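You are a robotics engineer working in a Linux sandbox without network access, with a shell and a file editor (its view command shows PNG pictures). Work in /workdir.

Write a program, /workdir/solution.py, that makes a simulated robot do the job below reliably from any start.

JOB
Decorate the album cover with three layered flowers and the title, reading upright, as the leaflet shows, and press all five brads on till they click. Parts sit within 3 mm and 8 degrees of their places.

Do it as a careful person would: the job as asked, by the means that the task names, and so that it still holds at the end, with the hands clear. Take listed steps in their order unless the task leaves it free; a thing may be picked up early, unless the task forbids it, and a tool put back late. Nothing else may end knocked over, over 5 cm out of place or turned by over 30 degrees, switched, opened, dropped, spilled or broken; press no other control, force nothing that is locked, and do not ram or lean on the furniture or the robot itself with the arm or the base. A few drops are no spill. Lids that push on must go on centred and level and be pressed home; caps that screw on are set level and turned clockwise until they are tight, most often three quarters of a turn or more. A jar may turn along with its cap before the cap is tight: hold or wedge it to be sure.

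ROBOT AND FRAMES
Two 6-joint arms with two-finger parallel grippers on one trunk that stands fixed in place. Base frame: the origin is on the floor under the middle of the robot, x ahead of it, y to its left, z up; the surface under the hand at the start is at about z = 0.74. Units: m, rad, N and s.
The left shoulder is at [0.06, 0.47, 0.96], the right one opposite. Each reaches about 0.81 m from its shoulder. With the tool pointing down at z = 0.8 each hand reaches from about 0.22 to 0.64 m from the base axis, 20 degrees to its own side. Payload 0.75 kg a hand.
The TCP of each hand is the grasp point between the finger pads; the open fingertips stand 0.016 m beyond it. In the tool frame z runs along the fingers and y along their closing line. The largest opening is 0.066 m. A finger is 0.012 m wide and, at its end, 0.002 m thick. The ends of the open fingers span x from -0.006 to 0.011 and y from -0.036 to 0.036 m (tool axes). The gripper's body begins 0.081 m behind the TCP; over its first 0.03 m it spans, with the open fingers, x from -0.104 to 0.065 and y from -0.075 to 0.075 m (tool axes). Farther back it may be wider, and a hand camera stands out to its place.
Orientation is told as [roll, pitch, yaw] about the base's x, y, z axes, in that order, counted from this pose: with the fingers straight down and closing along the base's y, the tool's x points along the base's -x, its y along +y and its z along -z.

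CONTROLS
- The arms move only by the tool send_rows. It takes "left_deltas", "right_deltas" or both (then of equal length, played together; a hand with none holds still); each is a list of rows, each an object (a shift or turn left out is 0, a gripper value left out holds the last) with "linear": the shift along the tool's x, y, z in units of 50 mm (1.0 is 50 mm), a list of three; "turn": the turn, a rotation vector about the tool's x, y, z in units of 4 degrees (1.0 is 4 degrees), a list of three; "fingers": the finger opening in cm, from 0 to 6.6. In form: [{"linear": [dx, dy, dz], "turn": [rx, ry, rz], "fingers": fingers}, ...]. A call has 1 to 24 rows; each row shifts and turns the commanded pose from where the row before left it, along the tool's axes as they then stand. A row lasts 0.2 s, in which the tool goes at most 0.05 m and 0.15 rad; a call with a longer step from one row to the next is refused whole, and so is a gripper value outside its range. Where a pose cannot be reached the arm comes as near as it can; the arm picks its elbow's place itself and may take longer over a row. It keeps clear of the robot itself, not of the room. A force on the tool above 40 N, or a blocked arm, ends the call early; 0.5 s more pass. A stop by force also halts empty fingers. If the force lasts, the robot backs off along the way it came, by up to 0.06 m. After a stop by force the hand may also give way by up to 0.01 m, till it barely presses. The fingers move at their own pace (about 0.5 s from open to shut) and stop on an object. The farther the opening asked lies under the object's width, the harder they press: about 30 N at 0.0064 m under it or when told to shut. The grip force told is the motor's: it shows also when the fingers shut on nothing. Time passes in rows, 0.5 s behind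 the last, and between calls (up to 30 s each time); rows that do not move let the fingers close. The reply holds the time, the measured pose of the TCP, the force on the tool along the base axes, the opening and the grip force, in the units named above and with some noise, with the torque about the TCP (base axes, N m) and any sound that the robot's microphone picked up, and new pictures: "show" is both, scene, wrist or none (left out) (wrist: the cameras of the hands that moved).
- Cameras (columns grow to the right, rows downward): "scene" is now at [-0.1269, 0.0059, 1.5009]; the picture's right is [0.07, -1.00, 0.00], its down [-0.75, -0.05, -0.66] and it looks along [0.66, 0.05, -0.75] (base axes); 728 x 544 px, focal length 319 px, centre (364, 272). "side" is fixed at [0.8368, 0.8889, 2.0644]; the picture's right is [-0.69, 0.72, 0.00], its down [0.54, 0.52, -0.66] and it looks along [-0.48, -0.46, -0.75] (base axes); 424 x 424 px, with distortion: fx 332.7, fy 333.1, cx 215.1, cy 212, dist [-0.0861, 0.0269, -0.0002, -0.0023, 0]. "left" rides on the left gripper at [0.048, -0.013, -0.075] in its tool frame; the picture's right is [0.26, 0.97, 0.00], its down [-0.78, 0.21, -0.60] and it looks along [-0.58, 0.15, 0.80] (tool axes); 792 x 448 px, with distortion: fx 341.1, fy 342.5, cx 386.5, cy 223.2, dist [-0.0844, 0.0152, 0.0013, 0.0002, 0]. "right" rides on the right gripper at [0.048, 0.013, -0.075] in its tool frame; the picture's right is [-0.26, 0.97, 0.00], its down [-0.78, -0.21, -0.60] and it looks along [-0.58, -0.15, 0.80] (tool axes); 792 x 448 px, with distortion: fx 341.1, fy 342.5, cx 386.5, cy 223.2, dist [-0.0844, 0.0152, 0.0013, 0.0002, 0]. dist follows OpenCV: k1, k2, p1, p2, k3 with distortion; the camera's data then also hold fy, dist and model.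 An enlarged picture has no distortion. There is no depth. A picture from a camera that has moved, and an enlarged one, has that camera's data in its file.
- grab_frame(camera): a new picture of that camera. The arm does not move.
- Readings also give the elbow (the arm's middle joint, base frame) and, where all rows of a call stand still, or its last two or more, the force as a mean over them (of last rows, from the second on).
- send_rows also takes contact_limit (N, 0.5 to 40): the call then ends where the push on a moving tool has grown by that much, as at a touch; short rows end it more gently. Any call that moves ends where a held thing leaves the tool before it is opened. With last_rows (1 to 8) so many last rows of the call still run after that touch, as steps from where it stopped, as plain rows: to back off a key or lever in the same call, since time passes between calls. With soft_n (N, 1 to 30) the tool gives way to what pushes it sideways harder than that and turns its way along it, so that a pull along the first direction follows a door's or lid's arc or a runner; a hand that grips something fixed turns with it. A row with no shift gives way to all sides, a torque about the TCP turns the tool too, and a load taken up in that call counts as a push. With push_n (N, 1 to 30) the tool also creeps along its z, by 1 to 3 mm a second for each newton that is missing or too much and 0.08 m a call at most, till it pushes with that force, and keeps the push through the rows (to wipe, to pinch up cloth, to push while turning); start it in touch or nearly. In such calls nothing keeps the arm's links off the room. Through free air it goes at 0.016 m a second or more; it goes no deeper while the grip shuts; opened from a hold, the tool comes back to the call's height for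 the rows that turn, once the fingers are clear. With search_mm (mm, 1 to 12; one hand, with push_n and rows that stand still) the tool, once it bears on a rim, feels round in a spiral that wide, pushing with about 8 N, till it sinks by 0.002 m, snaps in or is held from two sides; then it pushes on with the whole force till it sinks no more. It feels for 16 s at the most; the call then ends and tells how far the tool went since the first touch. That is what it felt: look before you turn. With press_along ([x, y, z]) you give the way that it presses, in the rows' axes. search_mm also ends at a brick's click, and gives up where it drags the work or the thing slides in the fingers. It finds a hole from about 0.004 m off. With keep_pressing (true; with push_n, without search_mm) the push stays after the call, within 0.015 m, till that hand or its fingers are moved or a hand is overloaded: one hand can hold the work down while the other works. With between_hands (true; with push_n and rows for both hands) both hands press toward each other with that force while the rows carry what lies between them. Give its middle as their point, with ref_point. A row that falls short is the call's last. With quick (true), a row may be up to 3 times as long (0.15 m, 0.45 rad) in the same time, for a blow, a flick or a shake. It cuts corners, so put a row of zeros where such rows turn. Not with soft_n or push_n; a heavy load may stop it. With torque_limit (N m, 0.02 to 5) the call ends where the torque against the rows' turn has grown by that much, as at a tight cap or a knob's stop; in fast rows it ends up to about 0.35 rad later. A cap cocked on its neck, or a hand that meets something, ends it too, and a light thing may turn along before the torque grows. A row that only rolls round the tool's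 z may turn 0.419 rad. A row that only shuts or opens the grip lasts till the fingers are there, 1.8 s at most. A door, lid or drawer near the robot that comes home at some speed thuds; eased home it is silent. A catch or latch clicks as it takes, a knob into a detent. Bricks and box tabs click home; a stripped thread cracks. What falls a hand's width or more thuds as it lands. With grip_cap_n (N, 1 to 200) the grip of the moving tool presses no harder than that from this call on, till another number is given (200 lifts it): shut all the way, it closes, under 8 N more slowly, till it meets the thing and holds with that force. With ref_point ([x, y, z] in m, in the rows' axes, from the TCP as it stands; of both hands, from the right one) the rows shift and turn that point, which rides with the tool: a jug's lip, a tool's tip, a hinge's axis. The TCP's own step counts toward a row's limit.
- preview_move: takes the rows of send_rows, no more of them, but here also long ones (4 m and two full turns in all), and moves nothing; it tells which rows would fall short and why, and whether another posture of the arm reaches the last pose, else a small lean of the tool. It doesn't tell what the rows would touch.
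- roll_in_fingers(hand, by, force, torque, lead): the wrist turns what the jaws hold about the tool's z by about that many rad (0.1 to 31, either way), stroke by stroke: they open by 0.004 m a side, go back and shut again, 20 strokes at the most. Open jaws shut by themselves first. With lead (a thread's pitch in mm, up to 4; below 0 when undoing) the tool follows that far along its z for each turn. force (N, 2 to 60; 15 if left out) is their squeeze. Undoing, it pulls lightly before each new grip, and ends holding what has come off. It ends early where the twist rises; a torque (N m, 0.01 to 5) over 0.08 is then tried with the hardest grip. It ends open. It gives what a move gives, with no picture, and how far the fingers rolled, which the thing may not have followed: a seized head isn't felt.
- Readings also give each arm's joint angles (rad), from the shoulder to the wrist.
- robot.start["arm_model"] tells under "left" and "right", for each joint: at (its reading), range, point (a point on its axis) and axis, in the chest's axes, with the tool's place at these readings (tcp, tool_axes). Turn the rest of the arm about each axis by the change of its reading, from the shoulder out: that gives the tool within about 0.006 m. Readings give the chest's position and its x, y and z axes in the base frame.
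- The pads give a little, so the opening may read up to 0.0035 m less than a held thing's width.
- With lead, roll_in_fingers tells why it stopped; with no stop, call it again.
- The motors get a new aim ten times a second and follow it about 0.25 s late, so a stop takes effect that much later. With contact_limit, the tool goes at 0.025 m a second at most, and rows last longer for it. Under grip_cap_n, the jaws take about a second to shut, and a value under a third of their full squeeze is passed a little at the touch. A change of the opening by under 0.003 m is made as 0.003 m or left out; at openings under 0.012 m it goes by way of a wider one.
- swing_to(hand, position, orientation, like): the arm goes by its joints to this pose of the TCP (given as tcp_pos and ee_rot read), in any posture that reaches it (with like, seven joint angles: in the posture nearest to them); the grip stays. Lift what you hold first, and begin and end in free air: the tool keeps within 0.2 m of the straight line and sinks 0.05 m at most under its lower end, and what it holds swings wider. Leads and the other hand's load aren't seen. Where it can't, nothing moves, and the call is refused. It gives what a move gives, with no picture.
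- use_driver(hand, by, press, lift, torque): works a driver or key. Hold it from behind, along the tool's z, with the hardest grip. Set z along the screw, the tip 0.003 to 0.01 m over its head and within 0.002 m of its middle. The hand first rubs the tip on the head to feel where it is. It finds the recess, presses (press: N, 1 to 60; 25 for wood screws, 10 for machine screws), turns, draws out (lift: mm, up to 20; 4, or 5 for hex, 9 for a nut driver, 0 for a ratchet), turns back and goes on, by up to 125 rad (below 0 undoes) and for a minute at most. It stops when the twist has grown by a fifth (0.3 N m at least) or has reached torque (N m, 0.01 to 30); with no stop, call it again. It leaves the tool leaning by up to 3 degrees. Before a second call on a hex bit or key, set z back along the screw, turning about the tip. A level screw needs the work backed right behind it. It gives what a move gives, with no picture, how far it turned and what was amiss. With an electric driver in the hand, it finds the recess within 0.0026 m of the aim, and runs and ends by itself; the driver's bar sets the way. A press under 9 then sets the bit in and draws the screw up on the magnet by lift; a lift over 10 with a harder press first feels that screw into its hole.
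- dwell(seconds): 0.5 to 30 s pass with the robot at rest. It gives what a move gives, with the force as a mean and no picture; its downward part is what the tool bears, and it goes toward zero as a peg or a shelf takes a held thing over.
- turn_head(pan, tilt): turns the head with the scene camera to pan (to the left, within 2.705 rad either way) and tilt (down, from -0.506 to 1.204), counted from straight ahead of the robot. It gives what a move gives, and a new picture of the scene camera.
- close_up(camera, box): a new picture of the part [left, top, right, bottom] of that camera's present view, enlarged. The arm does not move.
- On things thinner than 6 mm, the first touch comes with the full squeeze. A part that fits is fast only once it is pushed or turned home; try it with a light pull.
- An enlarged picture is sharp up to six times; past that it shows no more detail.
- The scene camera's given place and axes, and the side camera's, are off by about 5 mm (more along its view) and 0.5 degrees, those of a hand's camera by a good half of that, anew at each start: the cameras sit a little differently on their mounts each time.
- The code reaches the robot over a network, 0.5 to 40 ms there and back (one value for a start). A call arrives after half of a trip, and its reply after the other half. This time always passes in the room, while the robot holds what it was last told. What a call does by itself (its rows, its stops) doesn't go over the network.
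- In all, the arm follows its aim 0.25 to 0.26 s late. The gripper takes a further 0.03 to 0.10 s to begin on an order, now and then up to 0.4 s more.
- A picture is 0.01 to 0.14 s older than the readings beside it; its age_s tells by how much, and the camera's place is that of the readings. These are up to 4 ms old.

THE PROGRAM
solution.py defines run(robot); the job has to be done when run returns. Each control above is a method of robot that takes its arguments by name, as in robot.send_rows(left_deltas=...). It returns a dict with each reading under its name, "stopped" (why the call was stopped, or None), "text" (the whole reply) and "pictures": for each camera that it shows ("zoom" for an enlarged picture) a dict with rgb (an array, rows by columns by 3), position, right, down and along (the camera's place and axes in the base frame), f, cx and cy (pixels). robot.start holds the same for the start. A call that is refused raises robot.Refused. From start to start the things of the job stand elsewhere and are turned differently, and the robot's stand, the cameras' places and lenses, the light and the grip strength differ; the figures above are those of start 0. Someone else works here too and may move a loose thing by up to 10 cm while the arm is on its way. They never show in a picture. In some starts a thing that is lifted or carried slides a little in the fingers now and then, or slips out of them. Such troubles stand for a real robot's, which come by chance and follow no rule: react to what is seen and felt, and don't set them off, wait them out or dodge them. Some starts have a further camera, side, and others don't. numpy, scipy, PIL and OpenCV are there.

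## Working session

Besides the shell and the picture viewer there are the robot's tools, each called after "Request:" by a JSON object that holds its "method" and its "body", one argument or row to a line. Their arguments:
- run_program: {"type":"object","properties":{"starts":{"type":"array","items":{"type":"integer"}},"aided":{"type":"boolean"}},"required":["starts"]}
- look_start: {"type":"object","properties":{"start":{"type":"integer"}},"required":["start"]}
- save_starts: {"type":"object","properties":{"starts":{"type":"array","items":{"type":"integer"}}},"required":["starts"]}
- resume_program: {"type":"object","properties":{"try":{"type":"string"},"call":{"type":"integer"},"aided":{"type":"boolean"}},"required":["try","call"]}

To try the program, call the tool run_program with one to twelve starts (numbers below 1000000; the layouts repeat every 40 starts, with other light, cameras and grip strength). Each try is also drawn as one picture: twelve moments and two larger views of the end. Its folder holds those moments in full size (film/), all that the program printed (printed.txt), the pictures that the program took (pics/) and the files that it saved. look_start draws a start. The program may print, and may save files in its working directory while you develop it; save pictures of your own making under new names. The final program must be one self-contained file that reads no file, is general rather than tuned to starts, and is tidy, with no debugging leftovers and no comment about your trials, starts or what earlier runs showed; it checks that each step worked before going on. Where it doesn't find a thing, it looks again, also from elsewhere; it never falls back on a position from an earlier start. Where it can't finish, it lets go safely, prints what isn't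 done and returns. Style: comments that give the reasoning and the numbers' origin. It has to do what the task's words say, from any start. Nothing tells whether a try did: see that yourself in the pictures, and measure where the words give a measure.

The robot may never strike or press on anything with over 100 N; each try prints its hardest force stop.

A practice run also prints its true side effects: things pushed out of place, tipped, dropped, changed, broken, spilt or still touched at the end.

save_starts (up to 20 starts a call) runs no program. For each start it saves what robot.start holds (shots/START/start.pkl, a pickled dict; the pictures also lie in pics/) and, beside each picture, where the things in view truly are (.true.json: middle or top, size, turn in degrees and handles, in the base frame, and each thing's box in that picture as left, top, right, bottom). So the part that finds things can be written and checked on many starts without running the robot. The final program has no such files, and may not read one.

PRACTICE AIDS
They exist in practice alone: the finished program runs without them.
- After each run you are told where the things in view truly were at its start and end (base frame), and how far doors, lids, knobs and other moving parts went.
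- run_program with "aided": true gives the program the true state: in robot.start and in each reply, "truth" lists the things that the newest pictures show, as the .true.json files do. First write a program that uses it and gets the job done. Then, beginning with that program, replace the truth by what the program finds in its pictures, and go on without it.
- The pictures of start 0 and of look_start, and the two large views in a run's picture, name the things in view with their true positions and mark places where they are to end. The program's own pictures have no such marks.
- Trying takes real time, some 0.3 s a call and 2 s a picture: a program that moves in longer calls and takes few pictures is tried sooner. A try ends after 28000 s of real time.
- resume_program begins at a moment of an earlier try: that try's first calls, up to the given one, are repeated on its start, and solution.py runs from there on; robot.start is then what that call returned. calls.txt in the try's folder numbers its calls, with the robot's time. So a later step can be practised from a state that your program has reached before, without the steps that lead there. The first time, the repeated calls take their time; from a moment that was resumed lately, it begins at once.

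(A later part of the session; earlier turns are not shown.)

```bash
cd /workdir; cat src/f_job.py
```

```text
# ---------------------------------------------------------------------------------------------
# The job
# ---------------------------------------------------------------------------------------------

# From the leaflet: about where each flower's post is, and its colours from the bottom up.
FLOWERS = [((90, 45), ("yellow", "orange", "white")),
           ((95, -55), ("red", "pink", "yellow")),
           ((-15, 58), ("white", "brown", "teal"))]
TITLE_POSTS = [(-10, -8), (-10, -82)]
FLOWER_TIP, TITLE_TIP = 22.0, 12.0
# The higher a layer lies on the post, the less room is left for the fingertips under it.
LAYERS = {"large": Rosette(26.0, 8, (25.24, 1.03, 0.25, -0.23), grip_depth=5.5),
          "medium": Rosette(19.7, 7, (19.30, 0.79, 0, -0.14), grip_depth=5.0),
          "small": Rosette(14.1, 6, (13.80, 0.55, -0.13), grip_depth=4.5)}


# The middles of the head camera's enlarged pictures, each 210 by 260.
TILES = list(itertools.product((-70, 110), (230, 0, -230)))
# What the head camera cannot see is most likely right behind the board's far edge.
BLIND_SPOT = shift(BOARD_HALF[X], -200, 0)


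def try_in_turn(step, *choices):
    """Try a step with one choice of arguments after the other, until it works."""
    for arguments in choices[:-1]:
        try:
            return step(*arguments)
        except Trouble as trouble:
            print(f"Looking again: {trouble}.")
    return step(*choices[-1])


class Job:
    def __init__(self, robot):
        self.robot = robot
        self.arms = [Arm(robot, hand) for hand in ("left", "right")]
        self.board = self.map = self.overview = None
        self.parts, self.posts = [], []

    # ----- Looking -----

    def zoom(self, points):
        """An enlarged picture of the head camera that holds these points."""
        pixels, size = self.overview.project(points), self.overview.size
        half = (np.ptp(pixels, axis=0) / size).max() * size / 2
        middle = np.clip((pixels.min(0) + pixels.max(0)) / 2, half, size - half)
        box = np.r_[middle - half, middle + half].round().astype(int).tolist()
        return View(self.robot.close_up(camera="scene", box=box)["pictures"]["zoom"], self.overview.pose)

    def tiles(self):
        """The whole board and its rim, enlarged, with the arms out of the way."""
        for arm in self.arms:
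            arm.park()
        return [self.zoom(np.array(list(itertools.product((x - 105, x + 105), (y - 130, y + 130), [0]))))
                for x, y in TILES]

    def map_board(self, pan, tilt):
        """Find the board, its marks, the posts and the parts, with the head turned like this."""
        for arm in self.arms:
            arm.park()
        picture = self.robot.turn_head(pan=pan, tilt=tilt)["pictures"]["scene"]
        rough = find_board(picture)
        if rough is None:
            raise Trouble("the album cover is not to be seen")
        self.overview = View(picture, inv(rough) @ told_pose(picture))
        views = self.tiles()
        self.map = BoardMap(views)
        self.overview.pose = views[0].pose
        seen = told_pose(picture) @ inv(self.overview.pose)
        self.board = shift(*seen[:2, 3], TABLE_HEIGHT + BOARD_THICKNESS) @ turn(Z, yaw_of(seen))
        for arm in self.arms:
            arm.board = self.board
        self.list_parts(views)
        self.survey(views)

    def find_post(self, views, near, tip):
        foot = Part("post", Disc(5.65), "cream", shift(*near, COVER_TOP), tip)
        view = min(views, key=lambda view: view.off_centre(foot.place[:3, 3]))
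        found = foot.sightings(view, near, 15, [COVER_TOP])
        if not found:
            raise Trouble("a post is not where the leaflet shows it")
        self.posts.append(Block(found[0][0], 0, 0, 2.5, tip))
        return found[0][0]

    def list_parts(self, views):
        """The parts in the leaflet's order: layer by layer, then the title, then the brads."""
        self.parts, self.posts = [], []
        posts = [self.find_post(views, near, FLOWER_TIP) for near, _ in FLOWERS]
        for layer, (size, shape) in enumerate(LAYERS.items()):
            for post, (_, colours) in zip(posts, FLOWERS):
                self.parts.append(Part(f"{size} {colours[layer]} rosette", shape, colours[layer],
                                       post @ shift(0, 0, (layer + 0.5) * shape.height), FLOWER_TIP))
        left, right = (self.find_post(views, near, TITLE_TIP) for near in TITLE_POSTS)
        along = (left - right)[:3, 3]
        place = (left + right) / 2 @ turn(Z, np.arctan2(-along[X], along[Y])) @ shift(0, 0, Title.height / 2)
        self.parts.append(Part("title", Title(), "cream", place, TITLE_TIP))
        seats = ([(post @ shift(0, 0, len(LAYERS) * Rosette.height), FLOWER_TIP) for post in posts]
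                 + [(post @ shift(0, 0, Title.height), TITLE_TIP) for post in (left, right)])
        brad = Brad()
        for number, (seat, tip) in enumerate(seats, 1):
            self.parts.append(Part(f"brad {number}", brad, "copper", seat @ shift(0, 0, Brad.height / 2), tip))

    def is_new(self, shape, pose):
        """Whether a find is a loose part, and neither a finished one nor an empty stand."""
        if isinstance(shape, Brad) and norm(pose[:2, 3] - STANDS, axis=1).min() < 9:
            return False
        return not any(part.done and part.shape is shape and apart(part.place, pose) < 10 for part in self.parts)

    def survey(self, views):
        """Find the parts that are still loose in the head camera's pictures."""
        for shape, kin in itertools.groupby([part for part in self.parts if not part.done], lambda part: part.shape):
            kin = list(kin)
            finds = [find for part in (kin[:1] if isinstance(shape, Brad) else kin)
                     for view, middle in zip(views, TILES)
                     for find in part.sightings(view, middle, 140, [6], 8 if isinstance(shape, Brad) else 2)]
            taken = [part.place for part in self.parts if part.done and part.shape is shape]
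            finds = [(pose, quality, view) for pose, quality, view in distinct(finds) if self.is_new(shape, pose)
                     and all(apart(view.slid(pose, place[Z, 3]), place) > 8 for place in taken)]
            # Parts of one shape share out the finds by colour, which keeps orange and brown apart.
            gaps = np.array([[part.off_colour(view, pose) - 0.02 * quality + 1e-4 * rank for pose, quality, view in finds]
                             for rank, part in enumerate(kin)])
            for part in kin:
                part.known = False
            for row, column in zip(*linear_sum_assignment(np.minimum(gaps, 0.09))):
                if gaps[row, column] < 0.09:
                    pose, _, view = finds[column]
                    kin[row].seen_at(view, pose)
        NOTE('survey', parts=[(p.name, p.pose if p.known else None, p.place) for p in self.parts], pics=[v.index for v in views], pose=views[0].pose, B=self.board)

    def look(self, arm, **options):
        """A picture from the hand at rest, matched to the map; the arm learns from it where it is."""
        arm.send([arm.aim], show="wrist", **options)
        view = View(arm.reply["pictures"][arm.hand], arm.tool @ arm.mount)
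        first = not arm.calibration.sightings
        Fingers(arm.width).hide(view, arm.pose)
        try:
            self.map.register([view], 45 if first else 11)
            before = arm.pose  # dev
            arm.sighted(view.pose)
            NOTE('look', hand=arm.hand, index=view.index, jump=(arm.pose - before)[:3, 3], cam=view.pose)
            arm.grey = view.grey
        except Trouble:
            NOTE('blind', hand=arm.hand, index=view.index)
            if first:
                raise
            view.pose, view.grey = arm.tool @ arm.mount, arm.grey   # off the map the readings must do
        return view

    def clear_way_for(self, arm):
        for other in self.arms:
            if other is not arm:
                other.park()

    def look_from_above(self, arm, spot, height):
        self.clear_way_for(arm)
        outward = arm.outward(spot)
        # For a far spot the hand leans more, which takes it farther and turns its camera outward.
        tilt = np.interp(norm(outward), (650, 750), (30, 46))
        distance = min(norm(outward), 550 + 216 * np.sin(np.radians(tilt)))
        toe = spot - outward * (1 - distance / norm(outward))
        self.lift(arm)
        arm.travel(shift(*toe, height) @ attitude(arm.facing(spot), tilt), fingers=Arm.WIDEST)
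        return self.look(arm)

    def nearest_arm(self, spot):
        return min(self.arms, key=lambda arm: norm(arm.outward(spot)))

    def calibrate(self, arm, x):
        """The first sightings, over the ferns, which unlike the grid don't repeat."""
        views = [self.look_from_above(arm, spot, height)
                 for spot, height in (((x, -50 * arm.chain.sign), 80), ((60 - x, 0), 55))]
        toe, quality = max((measure_toe(view, arm) for view in views), key=lambda fit: fit[1])
        NOTE('toe', hand=arm.hand, toe=toe, quality=quality)
        if quality < 0.5:
            raise Trouble(f"the {arm.hand} hand's fingertips are not seen")
        arm.toe = toe
        # The camera tells the fingertips' distance only roughly; a light touch on the board tells
        # it well. They touch about 1 mm before the corners that the pictures show.
        spot = free_spots(Brad(), [arm], self.blocks(None))[0] + (0, 0, 1)
        touch = shift(*spot) @ attitude(arm.facing(spot[:2]), 30)
        arm.travel(at_height(touch, HOVER), fingers=Brad.width)
        self.set_down(arm, touch)
        view = self.look(arm)
        NOTE('touch', hand=arm.hand, miss=arm.pose[Z, 3] - spot[Z], force=arm.reply[arm.hand + '_force'])
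        if abs(arm.pose[Z, 3] - spot[Z]) < 7:
            arm.toe = inv(arm.tool) @ view.slid(arm.pose, spot[Z])
        self.lift(arm)

    def locate(self, part, view, around, reach):
        """Look for the part near a pose, in a hand's picture. Tells whether it is there."""
        others = [other.pose for other in self.parts
                  if other is not part and other.shape is part.shape and other.known]
        levels = {around[Z, 3] - half_height(part.shape, around), ground(around), ground(shift(20, 0, 0) @ around)}
        finds = [find for find in part.sightings(view, around[:2, 3], reach, levels, 4)
                 if self.is_new(part.shape, find[0]) and all(apart(find[0], other) > 8 for other in others)]
        if not finds and around is part.pose:       # glare, or a ground of like colour, may hide its own
            pose, quality = part.examine(view, around, expected=True)
            finds = [(pose, quality, view)] * int(quality > 0.55)
        part.known = False
        if finds:
            pose, quality = part.fit(view, finds[0][0])
            sized, better = part.fit(view, pose, rise=3)
            hangs = part.shape.period and better > quality and sized[Z, 3] > pose[Z, 3] + 2.5
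            part.seen_at(view, sized if hangs else pose)
            NOTE('found', name=part.name, pic=view.index, cam=view.pose, pose=part.pose, quality=quality, lean=float(np.degrees(np.arccos(min(1, pose[Z, Z])))), free=(sized, better))
        else:  # dev
            NOTE('missing', name=part.name, pic=view.index, cam=view.pose, pose=around)
        return part.known

    def find(self, part):
        """Look for a lost part: where it last was, then with the head, then all over with the hands."""
        last = BLIND_SPOT if part.pose is None else part.pose
        if self.locate(part, self.look_from_above(self.nearest_arm(last[:2, 3]), last[:2, 3], HOVER), last, 35):
            return True
        views = self.tiles()
        self.map.register(views, 5)
        self.survey(views)
        spots = np.array(list(itertools.product((150, 10, -130), (-330, -200, -70, 70, 200, 330))))
        for spot in sorted(spots, key=lambda spot: norm(spot - last[:2, 3])):
            if not part.known:
                view = self.look_from_above(self.nearest_arm(spot), spot, 80)
                any(self.locate(part, view, shift(x, y, part.shape.height / 2), 38)
                    for x, y, _ in lattice(view.pose[:3, 3], 70, 70).reshape(-1, 3))
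        return part.known

    # ----- Handling -----

    def blocks(self, moved):
        return fixtures(self.board) + self.posts + [
            Block(shift(*part.pose[:3, 3]) @ turn(Z, yaw_of(part.pose)), *part.shape.footprint,
                  part.pose[Z, 3] + half_height(part.shape, part.pose))
            for part in self.parts if part is not moved and part.known]

    def choose_brad(self, part):
        """The brads are all alike: give this post the one that is easiest to bring there."""
        def cost(brad):
            start = Station(brad.shape, brad.pose, self.arms, self.blocks(brad))
            return best_move(start, end, self.arms).cost, start.least_cost

        end = last_station(part, self.arms, self.blocks(None))
        loose = [brad for brad in self.parts if brad.shape is part.shape and brad.known and not brad.done]
        best = min(loose, key=cost, default=part)
        part.pose, part.known, best.pose, best.known = best.pose, best.known, part.pose, part.known

    def approach(self, part, plan):
        """Plan a move and bring the hand over the part. Gives that move, and the grip as the toe's
        pose in the part's frame."""
        for _ in range(4):
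            planned = part.pose
            move = plan(part, self.arms, self.blocks(part))
            if np.isinf(move.cost):
                raise Trouble(f"no hand gets at the {part.name}")
            NOTE('move', name=part.name, cost=move.cost, hand=move.arm.hand, take=move.take, put=move.put)
            self.clear_way_for(move.arm)
            move.arm.travel(at_height(move.take, HOVER), fingers=part.shape.width + 16)
            if not self.locate(part, self.look(move.arm), planned, 35):
                break
            change = twist(inv(planned) @ part.pose)
            if norm(change[:3]) < 3 and norm(change[3:]) < 0.15:
                return move, inv(planned) @ move.take
        raise Trouble(f"the {part.name} is no longer where it was seen")

    def pick(self, arm, part, grip):
        """Take hold of the part under the hand."""
        take = part.pose @ grip
        up = part.pose[:3, Z] if part.shape.period else np.eye(3)[Z]
        clear = part.pose[Z, 3] + half_height(part.shape, part.pose) + 10 - take[Z, 3]
        arm.line(shift(*clear * up) @ take, fingers=part.shape.width + 8)
        arm.settle(shift(*(clear - 3) * up) @ take, across=2, height=5)
        arm.line(shift(*2 * up) @ take, step=3)
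        arm.settle(take, across=0.9, height=0.9, patience=4)
        before = arm.pose
        view = self.look(arm, fingers=0, grip_cap_n=part.shape.squeeze)
        pose, quality = part.fit(view, shift(0, 0, max(0, arm.pose[Z, 3] - before[Z, 3])) @ part.pose)
        NOTE('gripped', name=part.name, pic=view.index, cam=view.pose, pose=pose, quality=quality, free=part.fit(view, pose, rise=3), before=before, toe=arm.pose, take=take, width=arm.width)
        if not part.held_at(arm.width):
            raise Trouble(f"the fingers have missed the {part.name}")
        arm.load = inv(arm.pose) @ pose

    def lift(self, arm):
        if arm.pose[Z, 3] < HOVER - 10:
            arm.sink(-6)
            arm.line(at_height(arm.pose, HOVER))

    def measure_load(self, arm, part):
        """Find the part in the fingers anew: it may have slid."""
        view = self.look(arm)
        expected = arm.carried
        rise = 0 if isinstance(part.shape, Brad) else 3
        pose, quality = part.fit(view, expected, rise=rise)
        if quality < 0.6:
            fits = [part.fit(view, rough @ turn(Z, angle), rise=rise) for angle in (0, -0.2, 0.2)
                    for rough in search(view, part.shape, part.colour, [expected, shift(0, 0, -rise) @ expected], 12, 1)]
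            pose, quality = max([(pose, quality)] + fits, key=lambda fit: fit[1])
        NOTE('held', name=part.name, pic=view.index, cam=view.pose, pose=pose, quality=quality, free=part.fit(view, pose, rise=3), change=twist(inv(expected) @ pose)[[0, 1, 2, 5]] * (1, 1, 1, 57.3), width=arm.width, place=part.place)
        if quality < 0.4 or not part.held_at(arm.width):
            raise Trouble(f"the {part.name} does not sit in the fingers as it should")
        arm.load = inv(arm.pose) @ pose

    def thread(self, arm, part):
        """Lower the held part's hole over the post's tip."""
        half = part.shape.height / 2
        on_tip = part.tip + half
        self.measure_load(arm, part)
        arm.line(at_height(part.goal(arm.carried), on_tip + 8) @ inv(arm.load), step=6)
        for _ in range(5):
            self.measure_load(arm, part)
            entry = at_height(part.goal(arm.carried), on_tip - 0.3) @ inv(arm.load)
            if not arm.reaches(entry):
                break
            # The title has to meet two posts at once, so it may hardly be turned.
            arm.settle(entry, across=0.55, height=2.2, angle=0.012 if isinstance(part.shape, Title) else 0.03,
                       point=apply(arm.load, (0, 0, -half)), above=4)
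            above = arm.carried  # dev
            arm.sink(arm.carried[Z, 3] - on_tip + 5)
            if arm.carried[Z, 3] > on_tip - 2:
                arm.sink(6)
            NOTE('sunk', name=part.name, above=above, pose=arm.carried, place=part.place, tip=on_tip)
            self.measure_load(arm, part)
            if arm.carried[Z, 3] < on_tip - 1.5 and apart(arm.carried, part.place) < 1.8:
                return
            arm.sink(-6)
        raise Trouble(f"the {part.name} does not go onto its post")

    def lay_down(self, arm, part, level):
        """Lead a threaded part down toward this level, but keep the fingertips off the layer below."""
        goal = at_height(part.goal(arm.carried) @ inv(arm.load), level - part.shape.height / 2 + 2.5)
        if goal[Z, 3] < arm.pose[Z, 3] - 1.5:
            arm.line(goal, step=2)

    def set_down(self, arm, goal):
        """Lower the hand until its load, or a fingertip, rests lightly on the board."""
        arm.line(shift(0, 0, 8) @ goal, step=8)
        for _ in range(6):
            height = arm.pose[Z, 3]
            arm.sink(6)
            if height - arm.pose[Z, 3] < 1.5 and arm.pose[Z, 3] < goal[Z, 3] + 8:
                return

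    def let_go(self, arm):
        arm.load = None
        arm.follow([arm.q])             # ease off, or the hand would jump and spin the part
        arm.send([arm.aim], fingers=arm.width + 10)
        self.lift(arm)

    def touch(self, arm, toe):
        """Rest the shut fingertips on something."""
        arm.line(shift(0, 0, 7) @ toe, step=6, fingers=0)
        arm.settle(toe, across=0.8, height=2.2, angle=0.05, above=3.5)
        arm.sink(arm.pose[Z, 3] - toe[Z, 3] + 4)

    def slide(self, part, move, grip):
        """One stroke with a part under the fingertips, and a look at the result."""
        arm, stroke = move.arm, move.put @ inv(move.take)
        self.touch(arm, part.pose @ grip)
        arm.sweep(yaw_of(stroke))
        self.lift(arm)
        self.locate(part, self.look(arm, fingers=Arm.WIDEST), stroke @ part.pose, 35)

    def carry(self, part, move, grip):
        """Bring a part to its place or to a spot on the way there, and look at the result."""
        arm = move.arm
        target = frame((move.put @ inv(grip))[:3, :3], move.station.pose[:3, 3])
        self.pick(arm, part, grip)
        if part.on_post():
            # It only has to be turned. The hand aims low, for under a brad it would lift the cover.
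            goal = shift(*arm.carried[:3, 3]) @ turn(Z, yaw_of(target)) @ inv(arm.load)
            arm.line(at_height(goal, move.take[Z, 3] - 2))
        else:
            self.lift(arm)
            arm.travel(at_height(target @ inv(arm.load), HOVER))
            if move.station.final:
                self.thread(arm, part)
                self.lay_down(arm, part, target[Z, 3])
            else:
                self.set_down(arm, target @ inv(arm.load))
        self.let_go(arm)
        part.pose = part.goal(target) if move.station.final else move.station.pose
        if move.put[Z, X] < 0:          # with the camera below, the hand sees too little
            view = self.look_from_above(arm, target[:2, 3], HOVER)
        else:
            view = self.look(arm)
        self.locate(part, view, part.pose, 25)

    def press_home(self, part):
        """Push on the head of a brad with the shut fingertips, harder and harder, till it clicks.

        In a grip it would slide between the fingers first. Push fits take 6 to 24 N.
        """
        move, grip = self.approach(part, best_touch)
        if not part.on_post():
            return
        # A loose brad stands 2 mm higher than a fast one, and the push draws the toe back by 1 mm.
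        arm, head = move.arm, shift(0, 0, 2) @ part.pose @ grip
        self.touch(arm, head @ shift(1, 0, 0))
        for force in range(6, 31, 4):
            if not self.clicked():
                arm.press(head, range(force - 3, force + 1))
                NOTE('press', force=force, clicks=arm.clicks, read=arm.reply[arm.hand + '_force'], pose=arm.pose, place=part.place)
            if apart(arm.pose, head) > 3.3:
                break                   # so far off its middle, the brad only tips and jams
        self.lift(arm)
        if not self.clicked():
            raise Trouble(f"the {part.name} does not click")

    def clicked(self):
        """Whether a brad has clicked since the last one that was finished."""
        return any(arm.clicks for arm in self.arms)

    def free_hands(self, part):
        """After a mishap: put what is still in the fingers on a free spot, and get clear."""
        for arm in self.arms:
            if arm.load is not None:
                part.pose = arm.carried
                threaded = apart(part.pose, part.place) < 3 and part.pose[Z, 3] < part.tip + part.shape.height / 2
                arm.send([arm.aim] * 8)         # time for empty fingers to shut
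                if arm.width > 2 and not threaded:
                    self.lift(arm)
                    spot = free_spots(part.shape, [arm], self.blocks(part))[0]
                    toe = shift(*spot) @ attitude(arm.facing(spot[:2]), np.degrees(np.arcsin(arm.pose[Z, X])))
                    arm.travel(at_height(toe, HOVER))
                    part.pose = at_height(toe @ arm.load, spot[Z] + half_height(part.shape, part.pose))
                    self.set_down(arm, part.pose @ inv(arm.load))
                self.let_go(arm)
            elif arm.pose[Z, 3] < HOVER - 10:
                self.let_go(arm)

    def install(self, part):
        """Bring a part to its place; after each mishap it is looked for afresh."""
        fastens = isinstance(part.shape, Brad)
        if fastens:
            self.choose_brad(part)
        for arm in self.arms:
            arm.clicks = 0
        for _ in range(14):
            try:
                self.free_hands(part)
                if not part.known and not self.find(part):
                    break
                if fastens and part.on_post():
                    self.press_home(part)
                elif not part.in_place():
                    move, grip = self.approach(part, next_move)
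                    (self.carry if move.station else self.slide)(part, move, grip)
            except Trouble as trouble:
                print(f"Looking again: {trouble}.")
                NOTE('trouble', text=str(trouble))
                part.known = False
            part.done = self.clicked() if fastens else part.in_place()
            if part.done:
                break
        self.free_hands(part)
        if not part.done:
            raise Trouble(f"the {part.name} could not be put in its place")
        part.pose, part.known = part.place, True

    def inspect(self):
        """A jolt of the cover can turn a rosette, even under its brad. Gives those that are askew."""
        for post in self.posts[:len(FLOWERS)]:
            spot = post.pose[:2, 3]
            view = self.look_from_above(self.nearest_arm(spot), spot, HOVER)
            for part in self.parts:
                if isinstance(part.shape, Rosette) and apart(part.place, post.pose) < 1:
                    pose, quality = part.examine(view, part.place, expected=True)
                    NOTE('inspected', name=part.name, pic=view.index, cam=view.pose, pose=pose, quality=quality)
                    if quality > 0.4:
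                        part.seen_at(view, part.place @ turn(Z, yaw_of(pose)))
                        part.done = part.in_place()
        return [part for part in self.parts if not part.done]

    def work(self):
        try_in_turn(self.map_board, (0, 0.9), (0.3, 0.85), (-0.3, 0.85), (0, 0.7))
        for arm in reversed(self.arms):
            try_in_turn(self.calibrate, (arm, -10), (arm, 20), (arm, 50))
        unfinished = self.parts
        for _ in range(4):
            for part in unfinished:
                self.install(part)
            unfinished = try_in_turn(self.inspect, (), ())
            if not unfinished:
                return
        raise Trouble("a rosette does not stay straight")


def run(robot):
    job = Job(robot)
    try:
        job.work()
    except Trouble as trouble:
        print(f"Stopped: {trouble}.")
        print("Not done:", ", ".join(part.name for part in job.parts if not part.done) or "everything")
    for arm in job.arms:
        try:
            arm.park()
        except Trouble as trouble:
            print(f"Not parked: {trouble}.")
    job.tiles()  # dev
```

```bash
cd /workdir; cat src/c_view.py
```

```text
# ---------------------------------------------------------------------------------------------
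# Pictures and the map of the board
# ---------------------------------------------------------------------------------------------

# The kit, as measured on it. The board lies on the table and the cover in brackets on the board.
TABLE_HEIGHT = 740.0
BOARD_HALF, BOARD_THICKNESS = np.array([165.0, 345.0]), 18.0
COVER_MIDDLE, COVER_HALF, COVER_TOP = np.array([40.0, 0.0]), 102.5, 3.0
SPINE = 14.0                            # the brown strip along the cover's left edge
COVER_GREEN = np.array([0.50, 0.69, 0.42])      # as multiples of the board's grey
GRID_PITCH, GRID_ORIGIN = 25.42, np.array([0.1, -12.7])
# Built into the board: nine pinned stands for the rosettes and a pair of rests for the title.
STANDS, STAND_TOP, PIN_TOP = np.array(list(itertools.product((80, -10, -100), (265, 175, -250)))), 12.0, 16.0
TITLE_REST, TITLE_REST_TOP = np.array([-115, 0]), 10.0


def told_pose(picture):
    """The camera's pose in the base frame, as the robot believes it to be."""
    axes = np.array([picture["right"], picture["down"], picture["along"]]).T
    return frame(Rotation.from_matrix(axes).as_matrix(), 1000 * np.array(picture["position"]))


def lattice(middle, half, spacing):
    """Points of a level patch round `middle`; rows run along x and columns along y."""
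    counts = np.ceil(np.broadcast_to(half, 2) / spacing - 1e-6)
    x, y = np.meshgrid(*[np.arange(-n, n + 1) * spacing for n in counts], indexing="ij")
    return np.stack([x, y, np.zeros_like(x)], -1) + middle


class View:
    """A picture with its lens and its camera's pose."""

    def __init__(self, picture, pose):
        self.rgb = np.asarray(picture["rgb"], np.float32)
        self.size = np.array(self.rgb.shape[1::-1])
        self.pose = pose
        self.focal = np.array([picture["f"], picture.get("fy", picture["f"])])
        self.centre = np.array([picture["cx"], picture["cy"]]) - 0.5
        self.distortion = np.array(picture.get("dist", np.zeros(5)), float)
        self.free = np.ones(self.rgb.shape[:2], np.float32)     # 0 where the fingers are
        self.grey = None                                        # the board's colour in this camera
        self.ceiling = np.percentile(self.rgb.max(-1), 99.7)    # where its colours wash out

    @property
    def near(self):
        return self.pose[Z, 3] < 300

    def project(self, points):
        local = apply(inv(self.pose), points)
        depth = np.maximum(local[..., Z], 1.0)
        x, y = local[..., X] / depth, local[..., Y] / depth
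        k1, k2, p1, p2, k3 = self.distortion
        r = np.minimum(x * x + y * y, 4)
        gain = 1 + r * (k1 + r * (k2 + r * k3))
        return self.centre + self.focal * np.stack(
            [x * gain + 2 * p1 * x * y + p2 * (r + 2 * x * x),
             y * gain + 2 * p2 * x * y + p1 * (r + 2 * y * y)], -1)

    def at(self, pixels, layer=None):
        """The picture, or another layer of its size, at these pixels (two axes of them at most)."""
        grid = np.float32(pixels).reshape(-1, pixels.shape[-2], 2)
        if layer is None:
            values = cv2.remap(self.rgb, grid, None, cv2.INTER_LINEAR, borderMode=cv2.BORDER_REPLICATE)
            return values.reshape(pixels.shape[:-1] + (3,))
        return cv2.remap(layer, grid, None, cv2.INTER_NEAREST).reshape(pixels.shape[:-1])

    def colours(self, points):
        return self.at(self.project(points))

    def shows(self, points):
        return self.at(self.project(points), self.free) > 0

    def slid(self, pose, z):
        """The pose moved along the line of sight to this height."""
        ray = pose[:3, 3] - self.pose[:3, 3]
        return shift(*ray * (z - pose[Z, 3]) / ray[Z]) @ pose

    def off_centre(self, point):
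        """0 in the middle of the picture, 1 at its border."""
        return abs(2 * self.project(point) / self.size - 1).max()


def fit_pose(pose, residuals, scale, spread):
    """One robust Gauss-Newton step; `spread` is how freely each of the six components may move."""
    now = residuals(pose)
    weights = np.repeat(1 / (scale + (now ** 2).sum(1) / scale), now.shape[1])
    slopes = np.array([(residuals(nudged(pose, probe * 1e-4)) - now).ravel() * 1e4
                       for probe in np.diag(spread)]).T * weights[:, None]
    step = np.linalg.solve(slopes.T @ slopes + np.eye(6), -slopes.T @ (now.ravel() * weights))
    return nudged(pose, step * spread)


class BoardMap:
    """Marks by which a camera finds its pose: the grid's crossings and patches of the ferns."""

    SPACING, HALF = 0.4, 7.2            # a mark is 37 x 37 samples, about as fine as the pictures

    def __init__(self, views):
        """Map the board from enlarged pictures of the head camera, and correct their pose."""
        line = np.exp(-0.5 * (lattice(0, self.HALF, self.SPACING)[..., :2] / 0.5) ** 2)
        cross = np.float32(line.max(-1))
        cross -= cv2.GaussianBlur(cross, (0, 0), 3)
        self.marks = [(point, cross)
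                      for point in lattice((*GRID_ORIGIN, 0), BOARD_HALF, GRID_PITCH).reshape(-1, 3)
                      if (abs(point[:2]) < BOARD_HALF - 8).all()
                      and abs(point[:2] - COVER_MIDDLE).max() > COVER_HALF + 10]
        points, misses = self.register(views, 10)
        # The printed lines are not quite evenly spaced: put each where it is seen.
        for point, _ in self.marks:
            for axis in (X, Y):
                same = abs(points[:, axis] - point[axis]) < 2
                point[axis] += np.median(misses[same, axis]) if same.any() else 0
        for point in lattice((*COVER_MIDDLE, COVER_TOP), 94, 9.4).reshape(-1, 3):
            view = min(views, key=lambda view: view.off_centre(point))
            patch = view.colours(lattice(point, self.HALF + 8 * self.SPACING, self.SPACING))
            pattern, inner = self.relief(patch)[8:-8, 8:-8], patch[8:-8, 8:-8] / view.grey
            detail = np.linalg.eigvalsh(np.cov([slope.ravel() for slope in np.gradient(pattern)]))
            # Only flat, green patches with detail in every direction: no posts, no blank cloth.
            if detail[0] > 1e-4 and (inner[..., 1] > 1.08 * inner[..., 0]).mean() > 0.995:
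                self.marks.append((point, pattern))

    @staticmethod
    def relief(patch):
        """Fine light and dark detail, free of shadows and of the picture's brightness."""
        light = np.log(patch @ np.float32([0.4, 0.5, 0.1]) + 8)
        return np.clip(cv2.GaussianBlur(light, (0, 0), 0.7) - cv2.GaussianBlur(light, (0, 0), 3),
                       -0.12, 0.12)

    def matches(self, view, reach):
        """Each mark that is found within `reach`, with the camera's ray to it."""
        shown = view.shows(np.array([point for point, _ in self.marks]))
        for point, pattern in itertools.compress(self.marks, shown):
            if point[Z] == 0 and reach > GRID_PITCH / 2:
                continue                # so far off, one crossing cannot be told from the next
            patch = self.relief(view.colours(lattice(point, self.HALF + reach, self.SPACING)))
            score = cv2.matchTemplate(patch, pattern, cv2.TM_CCOEFF_NORMED)
            i, j = np.unravel_index(score.argmax(), score.shape)
            if score[i, j] > 0.5 and 0 < min(i, j) and max(i, j) < len(score) - 1:
                before, peak, after = np.array([score[i - 1:i + 2, j], score[i, j - 1:j + 2]]).T
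                place = (i, j) + (before - after) / (2 * (before - 2 * peak + after) - 1e-9)
                seen = point + (*(place - len(score) // 2) * self.SPACING, 0)
                yield point, apply(inv(view.pose), seen)

    def register(self, views, reach):
        """Correct the pose that these views share. Gives the matched marks and their misses."""
        def misses(pose):
            rays = local @ pose[:3, :3].T
            return (pose[:3, 3] + rays * (points - pose[:3, 3])[:, Z:] / rays[:, Z:] - points)[:, :2]

        pose = views[0].pose
        for within in (reach, 4, 1.6):
            found = [match for view in views for match in self.matches(view, within)]
            if len(found) < 6:
                raise Trouble("too little of the board is in view")
            points, local = map(np.array, zip(*found))
            for scale in np.geomspace(within, 0.2, 10):
                pose = fit_pose(pose, misses, scale, [20] * 3 + [0.1] * 3)
            for view in views:
                view.pose = pose
        good = norm(misses(pose), axis=1) < 0.8
        if good.sum() < max(6, 0.6 * len(good)):
            raise Trouble("the picture does not match the board")
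        # The white balance comes from the plain ground round the marks, where it is not in shadow.
        greys = []
        for point in points[good]:
            view = min(views, key=lambda view: view.off_centre(point))
            plain = np.percentile(view.colours(point + ring(6, 0, 21)), 30, axis=0)
            greys.append(plain / COVER_GREEN if point[Z] else plain)
        greys.sort(key=sum)
        for view in views:
            view.grey = np.median(greys[len(greys) // 3:], 0)
        return points[good], misses(pose)[good]


def find_board(picture):
    """The board's pose in the base frame, from the green cover on it; None if that isn't seen."""
    view = View(picture, told_pose(picture))
    spacing, top = 2.0, TABLE_HEIGHT + BOARD_THICKNESS
    points = lattice((550, 0, top + COVER_TOP), (400, 600), spacing)
    red, green, blue = np.moveaxis(cv2.GaussianBlur(view.colours(points), (0, 0), 1) + 8, -1, 0)
    mask = np.uint8((green > 1.05 * red) & (green * green > 1.5 * red * blue) & view.shows(points))
    mask = cv2.morphologyEx(mask, cv2.MORPH_OPEN, np.ones((3, 3), np.uint8))
    for contour in cv2.findContours(mask, cv2.RETR_EXTERNAL, cv2.CHAIN_APPROX_NONE)[0]:
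        outline = np.float32(points[contour[:, 0, 1], contour[:, 0, 0], :2])
        middle, sides, angle = cv2.minAreaRect(outline)
        if (abs(np.array(sides) - (2 * COVER_HALF - SPINE / 2)).max() < 22
                and cv2.contourArea(outline) > 0.8 * sides[0] * sides[1]):
            yaw = np.radians(wrapped(angle, 90))
            return shift(*middle, top) @ turn(Z, yaw) @ shift(*(-COVER_MIDDLE + (0, SPINE / 2)), 0)
    return None
```

```bash
cd /workdir; cat src/d_parts.py
```

```text
# ---------------------------------------------------------------------------------------------
# Finding things by their outlines
# ---------------------------------------------------------------------------------------------

# Red, green and blue as multiples of the board's grey, which takes out light and colour cast.
COLOURS = {"white": (1.73, 1.68, 1.69), "yellow": (1.74, 1.40, 0.15), "red": (1.31, 0.37, 0.34),
           "pink": (1.73, 1.18, 1.37), "orange": (1.71, 0.87, 0.26), "brown": (1.21, 0.80, 0.49),
           "teal": (0.37, 0.83, 0.86), "cream": (1.76, 1.64, 1.46), "copper": (0.56, 0.31, 0.13),
           "black": (0.25, 0.25, 0.25)}


def colour_gap(view, colours, name, darkest=0.3):
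    """How far these colours are from the named one, in the shade or light that suits best."""
    shades = np.geomspace(0.15, 3.2, 30) if name == "copper" else np.geomspace(darkest, 1.25, 20)
    light = (shades[:, None] * view.grey * COLOURS[name]) ** 2
    # What one channel has too much of spills into the others.
    light += 0.15 * np.maximum(light.max(1, keepdims=True) - view.ceiling ** 2, 0)
    tones = np.sqrt(np.minimum(np.sqrt(light), view.ceiling) + 20, dtype=np.float32)
    seen = np.sqrt(colours + 20)
    squares = ((seen ** 2).sum(-1, keepdims=True) - 2 * seen @ tones.T) / (tones ** 2).sum(1) + 1
    return np.sqrt(np.maximum(squares.min(-1), 0))


def loop(points, slack=1.0):
    """A closed curve as rows of point, direction and slack (how inexact the edge is, 1 at best)."""
    return np.c_[points, np.roll(points, -1, 0) - np.roll(points, 1, 0), np.full(len(points), slack)]


def strokes(ends, spacing):
    """Straight edges, in the same form."""
    rows = []
    for start, end in ends:
        count = 1 + int(norm(end - start) / spacing)
        rows += [np.r_[start + (end - start) * (k + 0.5) / count, end - start, 1] for k in range(count)]
    return np.array(rows)


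def silhouette(view, pose, corners, spacing):
    """The outline of a convex body as this camera sees it."""
    hull = corners[cv2.convexHull(np.float32(view.project(apply(pose, corners))), returnPoints=False)[:, 0]]
    return strokes(zip(hull, np.roll(hull, -1, 0)), spacing)


class Shape:
    """What the pictures and the hand need to know about a thing.

    For the pictures: its `outline`, its `inner` edges, where its colour shows (`skin`), the
    `attitudes` to search for and the `period` of the yaw at which it looks the same (0: round).
    For the hand: its `width` between the fingers, the headings at which they may take it (`grips`),
    how far under its middle they may reach (`grip_depth`) and how hard they `squeeze`.
    """

    height, period, inner, attitudes = 0.0, 0, np.zeros((0, 7)), [np.eye(4)]

    def forms(self):
        return [self]


class Rosette(Shape):
    """A paper flower with a hub; at yaw 0 a petal points to the right, as in the leaflet."""

    height, squeeze = 5.0, 10           # paper: a light grip
    grips = np.arange(6, 360, 12)
    inner = np.r_[loop(ring(6.18, 2.5, 20)), loop(ring(2.53, 2.5, 20))]     # hub and hole

    def __init__(self, radius, petals, waves, grip_depth):
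        """`waves` is the rim's distance from the middle, as a cosine series over one petal."""
        self.radius, self.petals, self.grip_depth = radius, petals, grip_depth
        self.period = 2 * np.pi / petals
        self.width = 1.9 * radius
        self.footprint = (0, 0, radius)
        self.skin = np.r_[ring(0.6 * radius, 1, 12), ring(0.8 * radius, 1, 12)]
        rim = ring(1, 0, 12 * petals)
        phase = petals * np.arctan2(rim[:, X], -rim[:, Y])
        rim *= sum(wave * np.cos(k * phase) for k, wave in enumerate(waves))[:, None]
        self.rim = loop(rim, 2.0)       # no two petals are quite alike

    def outline(self, view, pose):
        return self.rim


class Title(Shape):
    """The title plate; at yaw 0 it reads upright."""

    height, width, radius, period = 4.0, 32.0, 50.0, np.pi
    grip_depth, squeeze = 2.5, 6        # it is soft
    grips = np.array([90, 270])
    attitudes = turn(Z, np.radians(np.arange(-90, 90, 5)))
    footprint = (16, 47, 0)
    skin = np.array(list(itertools.product((-12, 12), range(-42, 43, 12), [2])))

    def __init__(self, squash=1.0):
        self.corners = np.array(list(itertools.product((-15.9, 15.9), (-46.9, 46.9), (-2, 2)))) * (squash, 1, 1)
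        self.inner = np.vstack([loop(ring(2.75, 2, 20) * (squash, 1, 1) + (0, y, 0)) for y in (-37, 37)])

    def forms(self):
        """A grip makes it narrower, and it takes a while to spring back."""
        return [Title(squash) for squash in (1, 0.975, 0.95, 0.925)]

    def outline(self, view, pose):
        return silhouette(view, pose, self.corners, 3)

    @staticmethod
    def uprightness(view, pose):
        """Above 0 if the word reads upright in this pose: only tall letters stand out of its line."""
        points = lattice((0, 0, 2), (11, 24), 0.3)
        light = view.colours(apply(pose, points))[..., 1]
        ink = light < 0.75 * cv2.dilate(light, np.ones((9, 9), np.uint8))
        heights = points[ink & view.shows(apply(pose, points))][:, X]
        if len(heights) < 300:
            return 0.0
        return (((heights - heights.mean()) / heights.std()) ** 3).mean()


class Brad(Shape):
    """A copper cap, chamfered on top, with the hole for the post in its flat underside."""

    height, width, radius, period = 10.0, 14.0, 7.0, 0
    grip_depth, squeeze = 2.8, 25
    grips = np.arange(0, 360, 10)
    attitudes = [np.eye(4), turn(Y, np.pi), *turn(Z, np.arange(12) * np.pi / 6) @ turn(Y, -np.pi / 2)]
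    footprint = (0, 0, 7)
    skin = np.r_[ring(4, 4, 8), ring(5.5, 1, 12)]

    def __init__(self, radius=6.9):
        self.corners = np.r_[ring(radius, -4.8), ring(radius, 1.5), ring(radius - 1.5, 4.8)]

    def forms(self):
        """Its blurred edge makes it look smaller on a light ground and larger on a dark one."""
        return [Brad(6.75), Brad(7.05)]

    def outline(self, view, pose):
        return silhouette(view, pose, self.corners, 1)

    @staticmethod
    def shows_hole(view, pose):
        """Whether its upper end is darkest within the hole's circle; the head is so toward its rim."""
        shades = [view.colours(pose[:3, 3] + ring(radius, 5)).mean(1) + 10 for radius in (1.2, 1.7, 2.2, 3.2)]
        return np.percentile(np.min(shades[:3], 0), 5) < 0.96 * np.percentile(shades[3], 5)


class Disc(Shape):
    """A flat circle: the foot of a post."""

    def __init__(self, radius):
        self.radius = radius
        self.skin = ring(0.75 * radius, 0, 12)

    def outline(self, view, pose):
        return loop(ring(self.radius, 0, 40))


class Fingers(Shape):
    """The two fingers at an opening, in the toe's frame, as measured in hand pictures."""

    def __init__(self, opening):
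        self.opening = opening
        self.radius = opening / 2 + 20
        self.skin = np.array([self.section(side, back).mean(0) for side in (-1, 1) for back in (6, 12, 18)])

    def section(self, side, back):
        """A finger's corners so far behind its end: inner lower, inner upper, outer upper, outer lower."""
        inner, outer = self.opening / 2 - 0.15 + 0.104 * back, self.opening / 2 + 1.4 + 0.45 * back
        lower, upper = -0.375 * back, 10 + 0.2 * back
        return np.array([(lower, inner, back), (upper, inner, back),
                         (upper, outer, back), (lower, outer, back)]) * (1, side, -1)

    def outline(self, view, pose):
        ends = []
        for side in (-1, 1):
            end, behind = self.section(side, 0), self.section(side, 16)
            ends += [(end[0], end[1]), (end[0], behind[0]), (end[2], behind[2])]
        return strokes(ends, 0.7)

    def hide(self, view, toe):
        """Mark the pixels that the fingers cover, and a little more for their blurred edges."""
        for side in (-1, 1):
            corners = apply(toe, np.r_[self.section(side, 0), self.section(side, 70)])
            hull = cv2.convexHull(np.int32(view.project(corners).round()))
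            cv2.fillConvexPoly(view.free, hull, 0)
            cv2.polylines(view.free, [hull], True, 0, 5)


def distinct(finds):
    """Of finds (pose, merit, ...) that lie together only the best, and the best of all first."""
    kept = []
    for find in sorted(finds, key=lambda find: -find[1])[:300]:
        if all(apart(find[0], other[0]) > 8 for other in kept):
            kept.append(find)
    return kept


def search(view, shape, colour, trials, reach, count=3):
    """Likely poses: each trial pose is slid level, up to `reach`, over edges and colour that suit."""
    spacing = 0.6 if shape.radius < 10 or reach < 20 else 1.0
    border = int(shape.radius / spacing) + 12
    camera, found, layers = view.pose[:3, 3], [], {}
    for trial in trials:
        middle = trial[:3, 3]
        if tuple(middle) not in layers:
            points = lattice(middle, reach + border * spacing, spacing)
            colours, shown = cv2.GaussianBlur(view.colours(points), (0, 0), 0.6), view.shows(points)
            dx, dy = np.gradient(np.log(colours + 15), axis=(0, 1))
            # An edge's direction as a doubled angle, so that light-dark and dark-light count
            # alike; its strength levels off, so that no single hard edge decides.
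            gain = shown / ((dx * dx + dy * dy).sum(-1) + 0.005)
            edges = [cv2.GaussianBlur(np.float32(layer.sum(-1) * gain), (0, 0), 1)
                     for layer in (dx * dx - dy * dy, 2 * dx * dy)]
            # White is told from the grey board by its brightness, except in the hand's shadow.
            darkest = 0.72 if colour in ("white", "cream") and not view.near else 0.3
            likeness = np.exp(-(colour_gap(view, colours, colour, darkest) / 0.08) ** 2)
            layers[tuple(middle)] = points, *edges, np.float32(np.where(shown, likeness, 0.5))
        points, straight, slanted, likeness = layers[tuple(middle)]

        def on_plane(local):
            rays = apply(trial, local) - camera
            return (camera + rays * (middle - camera)[Z] / rays[:, Z:] - middle)[:, :2] / spacing

        def mean_over(layer, local, weights):
            kernel = np.zeros((2 * border + 1,) * 2, np.float32)
            cells = np.clip(on_plane(local).round().astype(int) + border, 0, 2 * border)
            np.add.at(kernel, tuple(cells.T), weights / len(local))
            return cv2.matchTemplate(layer, kernel, cv2.TM_CCORR)

        outline, along, _ = np.hsplit(shape.outline(view, trial), [3, 6])
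        direction = on_plane(outline + 0.01 * along) - on_plane(outline)
        doubled = 2 * np.arctan2(direction[:, X], -direction[:, Y])
        score = ((mean_over(straight, outline, np.cos(doubled)) + mean_over(slanted, outline, np.sin(doubled)))
                 * mean_over(likeness, shape.skin, 1))
        peaks = (score == cv2.dilate(score, np.ones((11, 11), np.uint8))) & (score > max(0.03, score.max() / 4))
        found += [(frame(trial[:3, :3], points[i + border, j + border]), score[i, j])
                  for i, j in np.argwhere(peaks)]
    return [pose for pose, _ in distinct(found)[:count]]


def nearest_edges(view, pose, edges, reach):
    """For each point of an outline: the sharpest edge within `reach` mm across it.

    Gives that edge's pixel, the outline's normal in pixels per mm, and whether there is an edge.
    """
    points = apply(pose, edges[:, :3])
    pixels = view.project(points)
    normals = (view.project(apply(pose, edges[:, :3] + 0.01 * edges[:, 3:6])) - pixels)[:, ::-1] * (1, -1)
    normals /= norm(normals, axis=1, keepdims=True) + 1e-12
    scale = view.focal[0] / apply(inv(view.pose), pose[:3, 3])[Z]
    within = np.maximum(reach * scale * edges[:, 6:], 1.5)
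    half = np.ceil(2 * within.max()) + 5
    steps = np.arange(-half, half + 1) / 2
    profile = view.at(pixels[:, None] + steps[:, None] * normals[:, None])
    slope = gaussian_filter1d(profile, 1.4, axis=1, order=1) / (profile.mean(1, keepdims=True) + 15)
    # A change of hue counts for more than one of brightness, which a shadow makes too.
    strength = norm(slope - 0.6 * slope.mean(-1, keepdims=True), axis=-1)
    best = (strength * (abs(steps) <= within)).argmax(1)
    before, peak, after = (strength[np.arange(len(best)), best + k] for k in (-1, 0, 1))
    sharp = (peak > np.maximum(before, after)) & (peak > 0.009)
    offset = steps[best] + sharp * (before - after) / (4 * (before - 2 * peak + after) - 1e-12)
    return pixels + offset[:, None] * normals, normals / scale, sharp & view.shows(points)


def refine(view, shape, pose, spread, reaches=(1.5, 0.9, 0.6)):
    """Fit the shape's outline to the picture. Gives the pose and the share of it that is met."""
    def misses(trial):
        gaps = (view.project(apply(trial, edges[:, :3])) - pixels) * normals / edges[:, 6:]
        return gaps.sum(1, keepdims=True)[sharp]

    for reach in reaches:
        edges = np.r_[shape.outline(view, pose), shape.inner]
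        pixels, normals, sharp = nearest_edges(view, pose, edges, reach)
        if sharp.sum() < 10:
            return pose, 0.0
        for scale in (reach / 2, reach / 3, reach / 4):
            pose = fit_pose(pose, misses, scale, spread)
    shown = view.shows(apply(pose, edges[:, :3])).sum()
    return pose, np.exp(-(misses(pose) / 0.4) ** 2).sum() / max(shown, 0.55 * len(edges))


def coloured_share(view, shape, colour, pose):
    """The share of the outline that has this colour on its inside and another on its outside."""
    rim = view.project(apply(pose, shape.outline(view, pose)[:, :3]))
    outward = rim - view.project(pose[:3, 3])
    outward *= 3 / norm(outward, axis=1, keepdims=True)
    shown = view.at(rim - outward, view.free) * view.at(rim + outward, view.free) > 0
    inside, outside = view.at(rim - 1.5 * outward), view.at(rim + outward)
    gap_in, gap_out = colour_gap(view, np.array([inside, outside]), colour)
    differs = (gap_out > gap_in + 0.04) | (inside.sum(1) > 1.06 * outside.sum(1))
    return (shown & differs & (gap_in < 0.12)).sum() / max(shown.sum(), 0.5 * len(rim))


def measure_toe(view, arm):
    """Where the fingertips are relative to the TCP, as seen from the camera's nominal mount."""
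    view.pose = arm.mount
    view.free[:] = 1
    fingers = Fingers(arm.width)
    trials = [shift(-0.55 * depth, 0, 16 + depth) for depth in range(-9, 10, 3)]   # along the view
    fits = [refine(view, fingers, pose, [2, 2, 2, 0, 0, 0])
            for trial in trials for pose in search(view, fingers, "black", [trial], 12, 1)]
    return max(fits, key=lambda fit: fit[1], default=(None, 0.0))


def ground(pose):
    """Height of the cover, the board or the table, whichever is uppermost there."""
    if abs(pose[:2, 3] - COVER_MIDDLE).max() < COVER_HALF:
        return COVER_TOP
    return 0.0 if (abs(pose[:2, 3]) < BOARD_HALF + 1).all() else -BOARD_THICKNESS


def overturned(pose):
    """0 for a part that is upright, 1 on its side and 2 on its head."""
    return int(round(1 - pose[Z, Z]))


def half_height(shape, pose):
    return shape.radius if overturned(pose) == 1 else shape.height / 2


class Part:
    """One thing to put on the cover: what it looks like, where it is and where it belongs."""

    def __init__(self, name, shape, colour, place, tip):
        self.name, self.shape, self.colour = name, shape, colour
        self.place = place              # poses are those of a part's middle
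        self.tip = tip                  # the height of its post
        self.pose = None                # where it was last seen
        self.known = False              # whether it should still be there
        self.done = False

    def fit(self, view, pose, expected=True, rise=0, lean=0):
        """The part's exact pose near this one, and how well it is met.

        Where it is `expected` the outline tells; elsewhere the colour has to suit as well. With
        `rise` its height is fitted too, by its size, and with `lean` its slope.
        """
        spread = [2, 2, rise, lean, lean, 0.1 if self.shape.period or overturned(pose) == 1 else 0]
        pose, quality, form = max(((*refine(view, form, pose, spread), form) for form in self.shape.forms()),
                                  key=lambda fit: fit[1])
        if not expected:
            quality *= (self.off_colour(view, pose) < 0.1) * coloured_share(view, form, self.colour, pose)
        return pose, quality

    def off_colour(self, view, pose):
        skin = apply(pose, self.shape.skin)
        colours = view.colours(skin)[view.shows(skin)]
        return np.median(colour_gap(view, colours, self.colour)) if len(colours) > 4 else 1.0

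    def resting(self, view, pose):
        """The pose moved along the line of sight until the part rests on what is there."""
        half = half_height(self.shape, pose)
        supports = [(self.place[Z, 3] - half, [self.place[:2, 3]], 3.5)]
        if isinstance(self.shape, Rosette):
            supports.append((STAND_TOP, STANDS, 3))
        if isinstance(self.shape, Title):
            supports.append((TITLE_REST_TOP, [TITLE_REST], 15))
        for level, spots, within in supports:
            there = view.slid(pose, level + half)
            if norm(there[:2, 3] - spots, axis=1).min() < within:
                return there
        return next(view.slid(pose, level + half) for level in (COVER_TOP, 0, -BOARD_THICKNESS)
                    if ground(view.slid(pose, level + half)) >= level)

    def examine(self, view, rough, expected=False):
        """The best fit at a rough find, among the ways in which such a part can lie."""
        if isinstance(self.shape, Rosette):
            trials = [rough @ turn(Z, share * self.shape.period) for share in (0, 1 / 3, -1 / 3)]
        elif isinstance(self.shape, Brad):
            trials = [shift(*rough[:3, 3]) @ attitude for attitude in self.shape.attitudes]
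        else:
            trials = [rough]
        fits = [self.fit(view, self.resting(view, trial), expected) for trial in trials]
        if isinstance(self.shape, Brad):
            if not view.near:           # from afar it is a few pixels: the hand will see how it lies
                return fits[0][0], max(quality for _, quality in fits)
            NOTE('brad', q=np.round([fits[0][1], fits[1][1], max(f[1] for f in fits[2:]), Brad.shows_hole(view, fits[1][0])], 2), at=fits[0][0][:3, 3].round(), index=view.index)
            del fits[0 if Brad.shows_hole(view, fits[1][0]) else 1]     # from above, both are round
        pose, quality = max(fits, key=lambda fit: fit[1] - 0.05 * (overturned(fit[0]) == 1))
        if self.shape.period and 0.1 < quality < 0.65:
            # A flat part that fits so badly may have fallen, and lean on something.
            trials = [nudged(view.slid(pose, ground(pose) + 2 + 20 * slope), np.r_[0, 0, 0, slope * axis])
                      for slope in (0.25, 0.5) for axis in ring(1, 0, 8)]
            leaning = max((self.fit(view, trial, False, 3, 0.1) for trial in trials), key=lambda fit: fit[1])
            if leaning[1] > max(quality, self.fit(view, pose, False, 3)[1]) + 0.15:
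                return leaning
        return pose, quality

    def seen_at(self, view, pose):
        """Keep a find. Of the poses with the same outline, take the one nearest to the last known
        yaw, unless the title's word says otherwise."""
        if self.shape.period:
            away = yaw_of(pose) - (0 if self.pose is None else yaw_of(self.pose))
            pose = pose @ turn(Z, wrapped(away, self.shape.period) - away)
        if isinstance(self.shape, Title) and Title.uprightness(view, pose) < -0.25:
            pose = pose @ turn(Z, np.pi)
        self.pose, self.known = pose, True

    def goal(self, pose):
        """Where to bring it from this pose: a brad may stay turned as it is, a rosette by whole petals."""
        away = yaw_of(pose) - yaw_of(self.place)
        if isinstance(self.shape, Rosette):
            away -= wrapped(away, self.shape.period)
        return self.place if isinstance(self.shape, Title) else self.place @ turn(Z, away)

    def sightings(self, view, around, reach, levels, count=2):
        """Such parts within `reach` of a spot, lying at about one of these levels; the best first."""
        trials = [shift(*around[:2], level + self.shape.height / 2) @ attitude
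                  for level in levels for attitude in self.shape.attitudes]
        finds = [self.examine(view, rough) for rough in search(view, self.shape, self.colour, trials, reach, count)]
        return distinct([(pose, quality, view) for pose, quality in finds if quality > 0.5])

    def on_post(self):
        return (self.known and self.pose[Z, Z] > np.cos(np.radians(6))
                and apart(self.pose, self.place) < 2.2 and abs(self.pose[Z, 3] - self.place[Z, 3]) < 2)

    def in_place(self):
        """Well within the 3 mm and 8 degrees that are asked for."""
        return self.on_post() and abs(wrapped(yaw_of(self.pose) - yaw_of(self.goal(self.pose)))) < np.radians(5)

    def held_at(self, opening):
        """Whether fingers that have shut this far are on the part; the pads give by up to 3.5 mm."""
        least = Brad.height if isinstance(self.shape, Brad) else self.shape.width
        return least - 3.5 < opening < 1.06 * self.shape.width + 1
```

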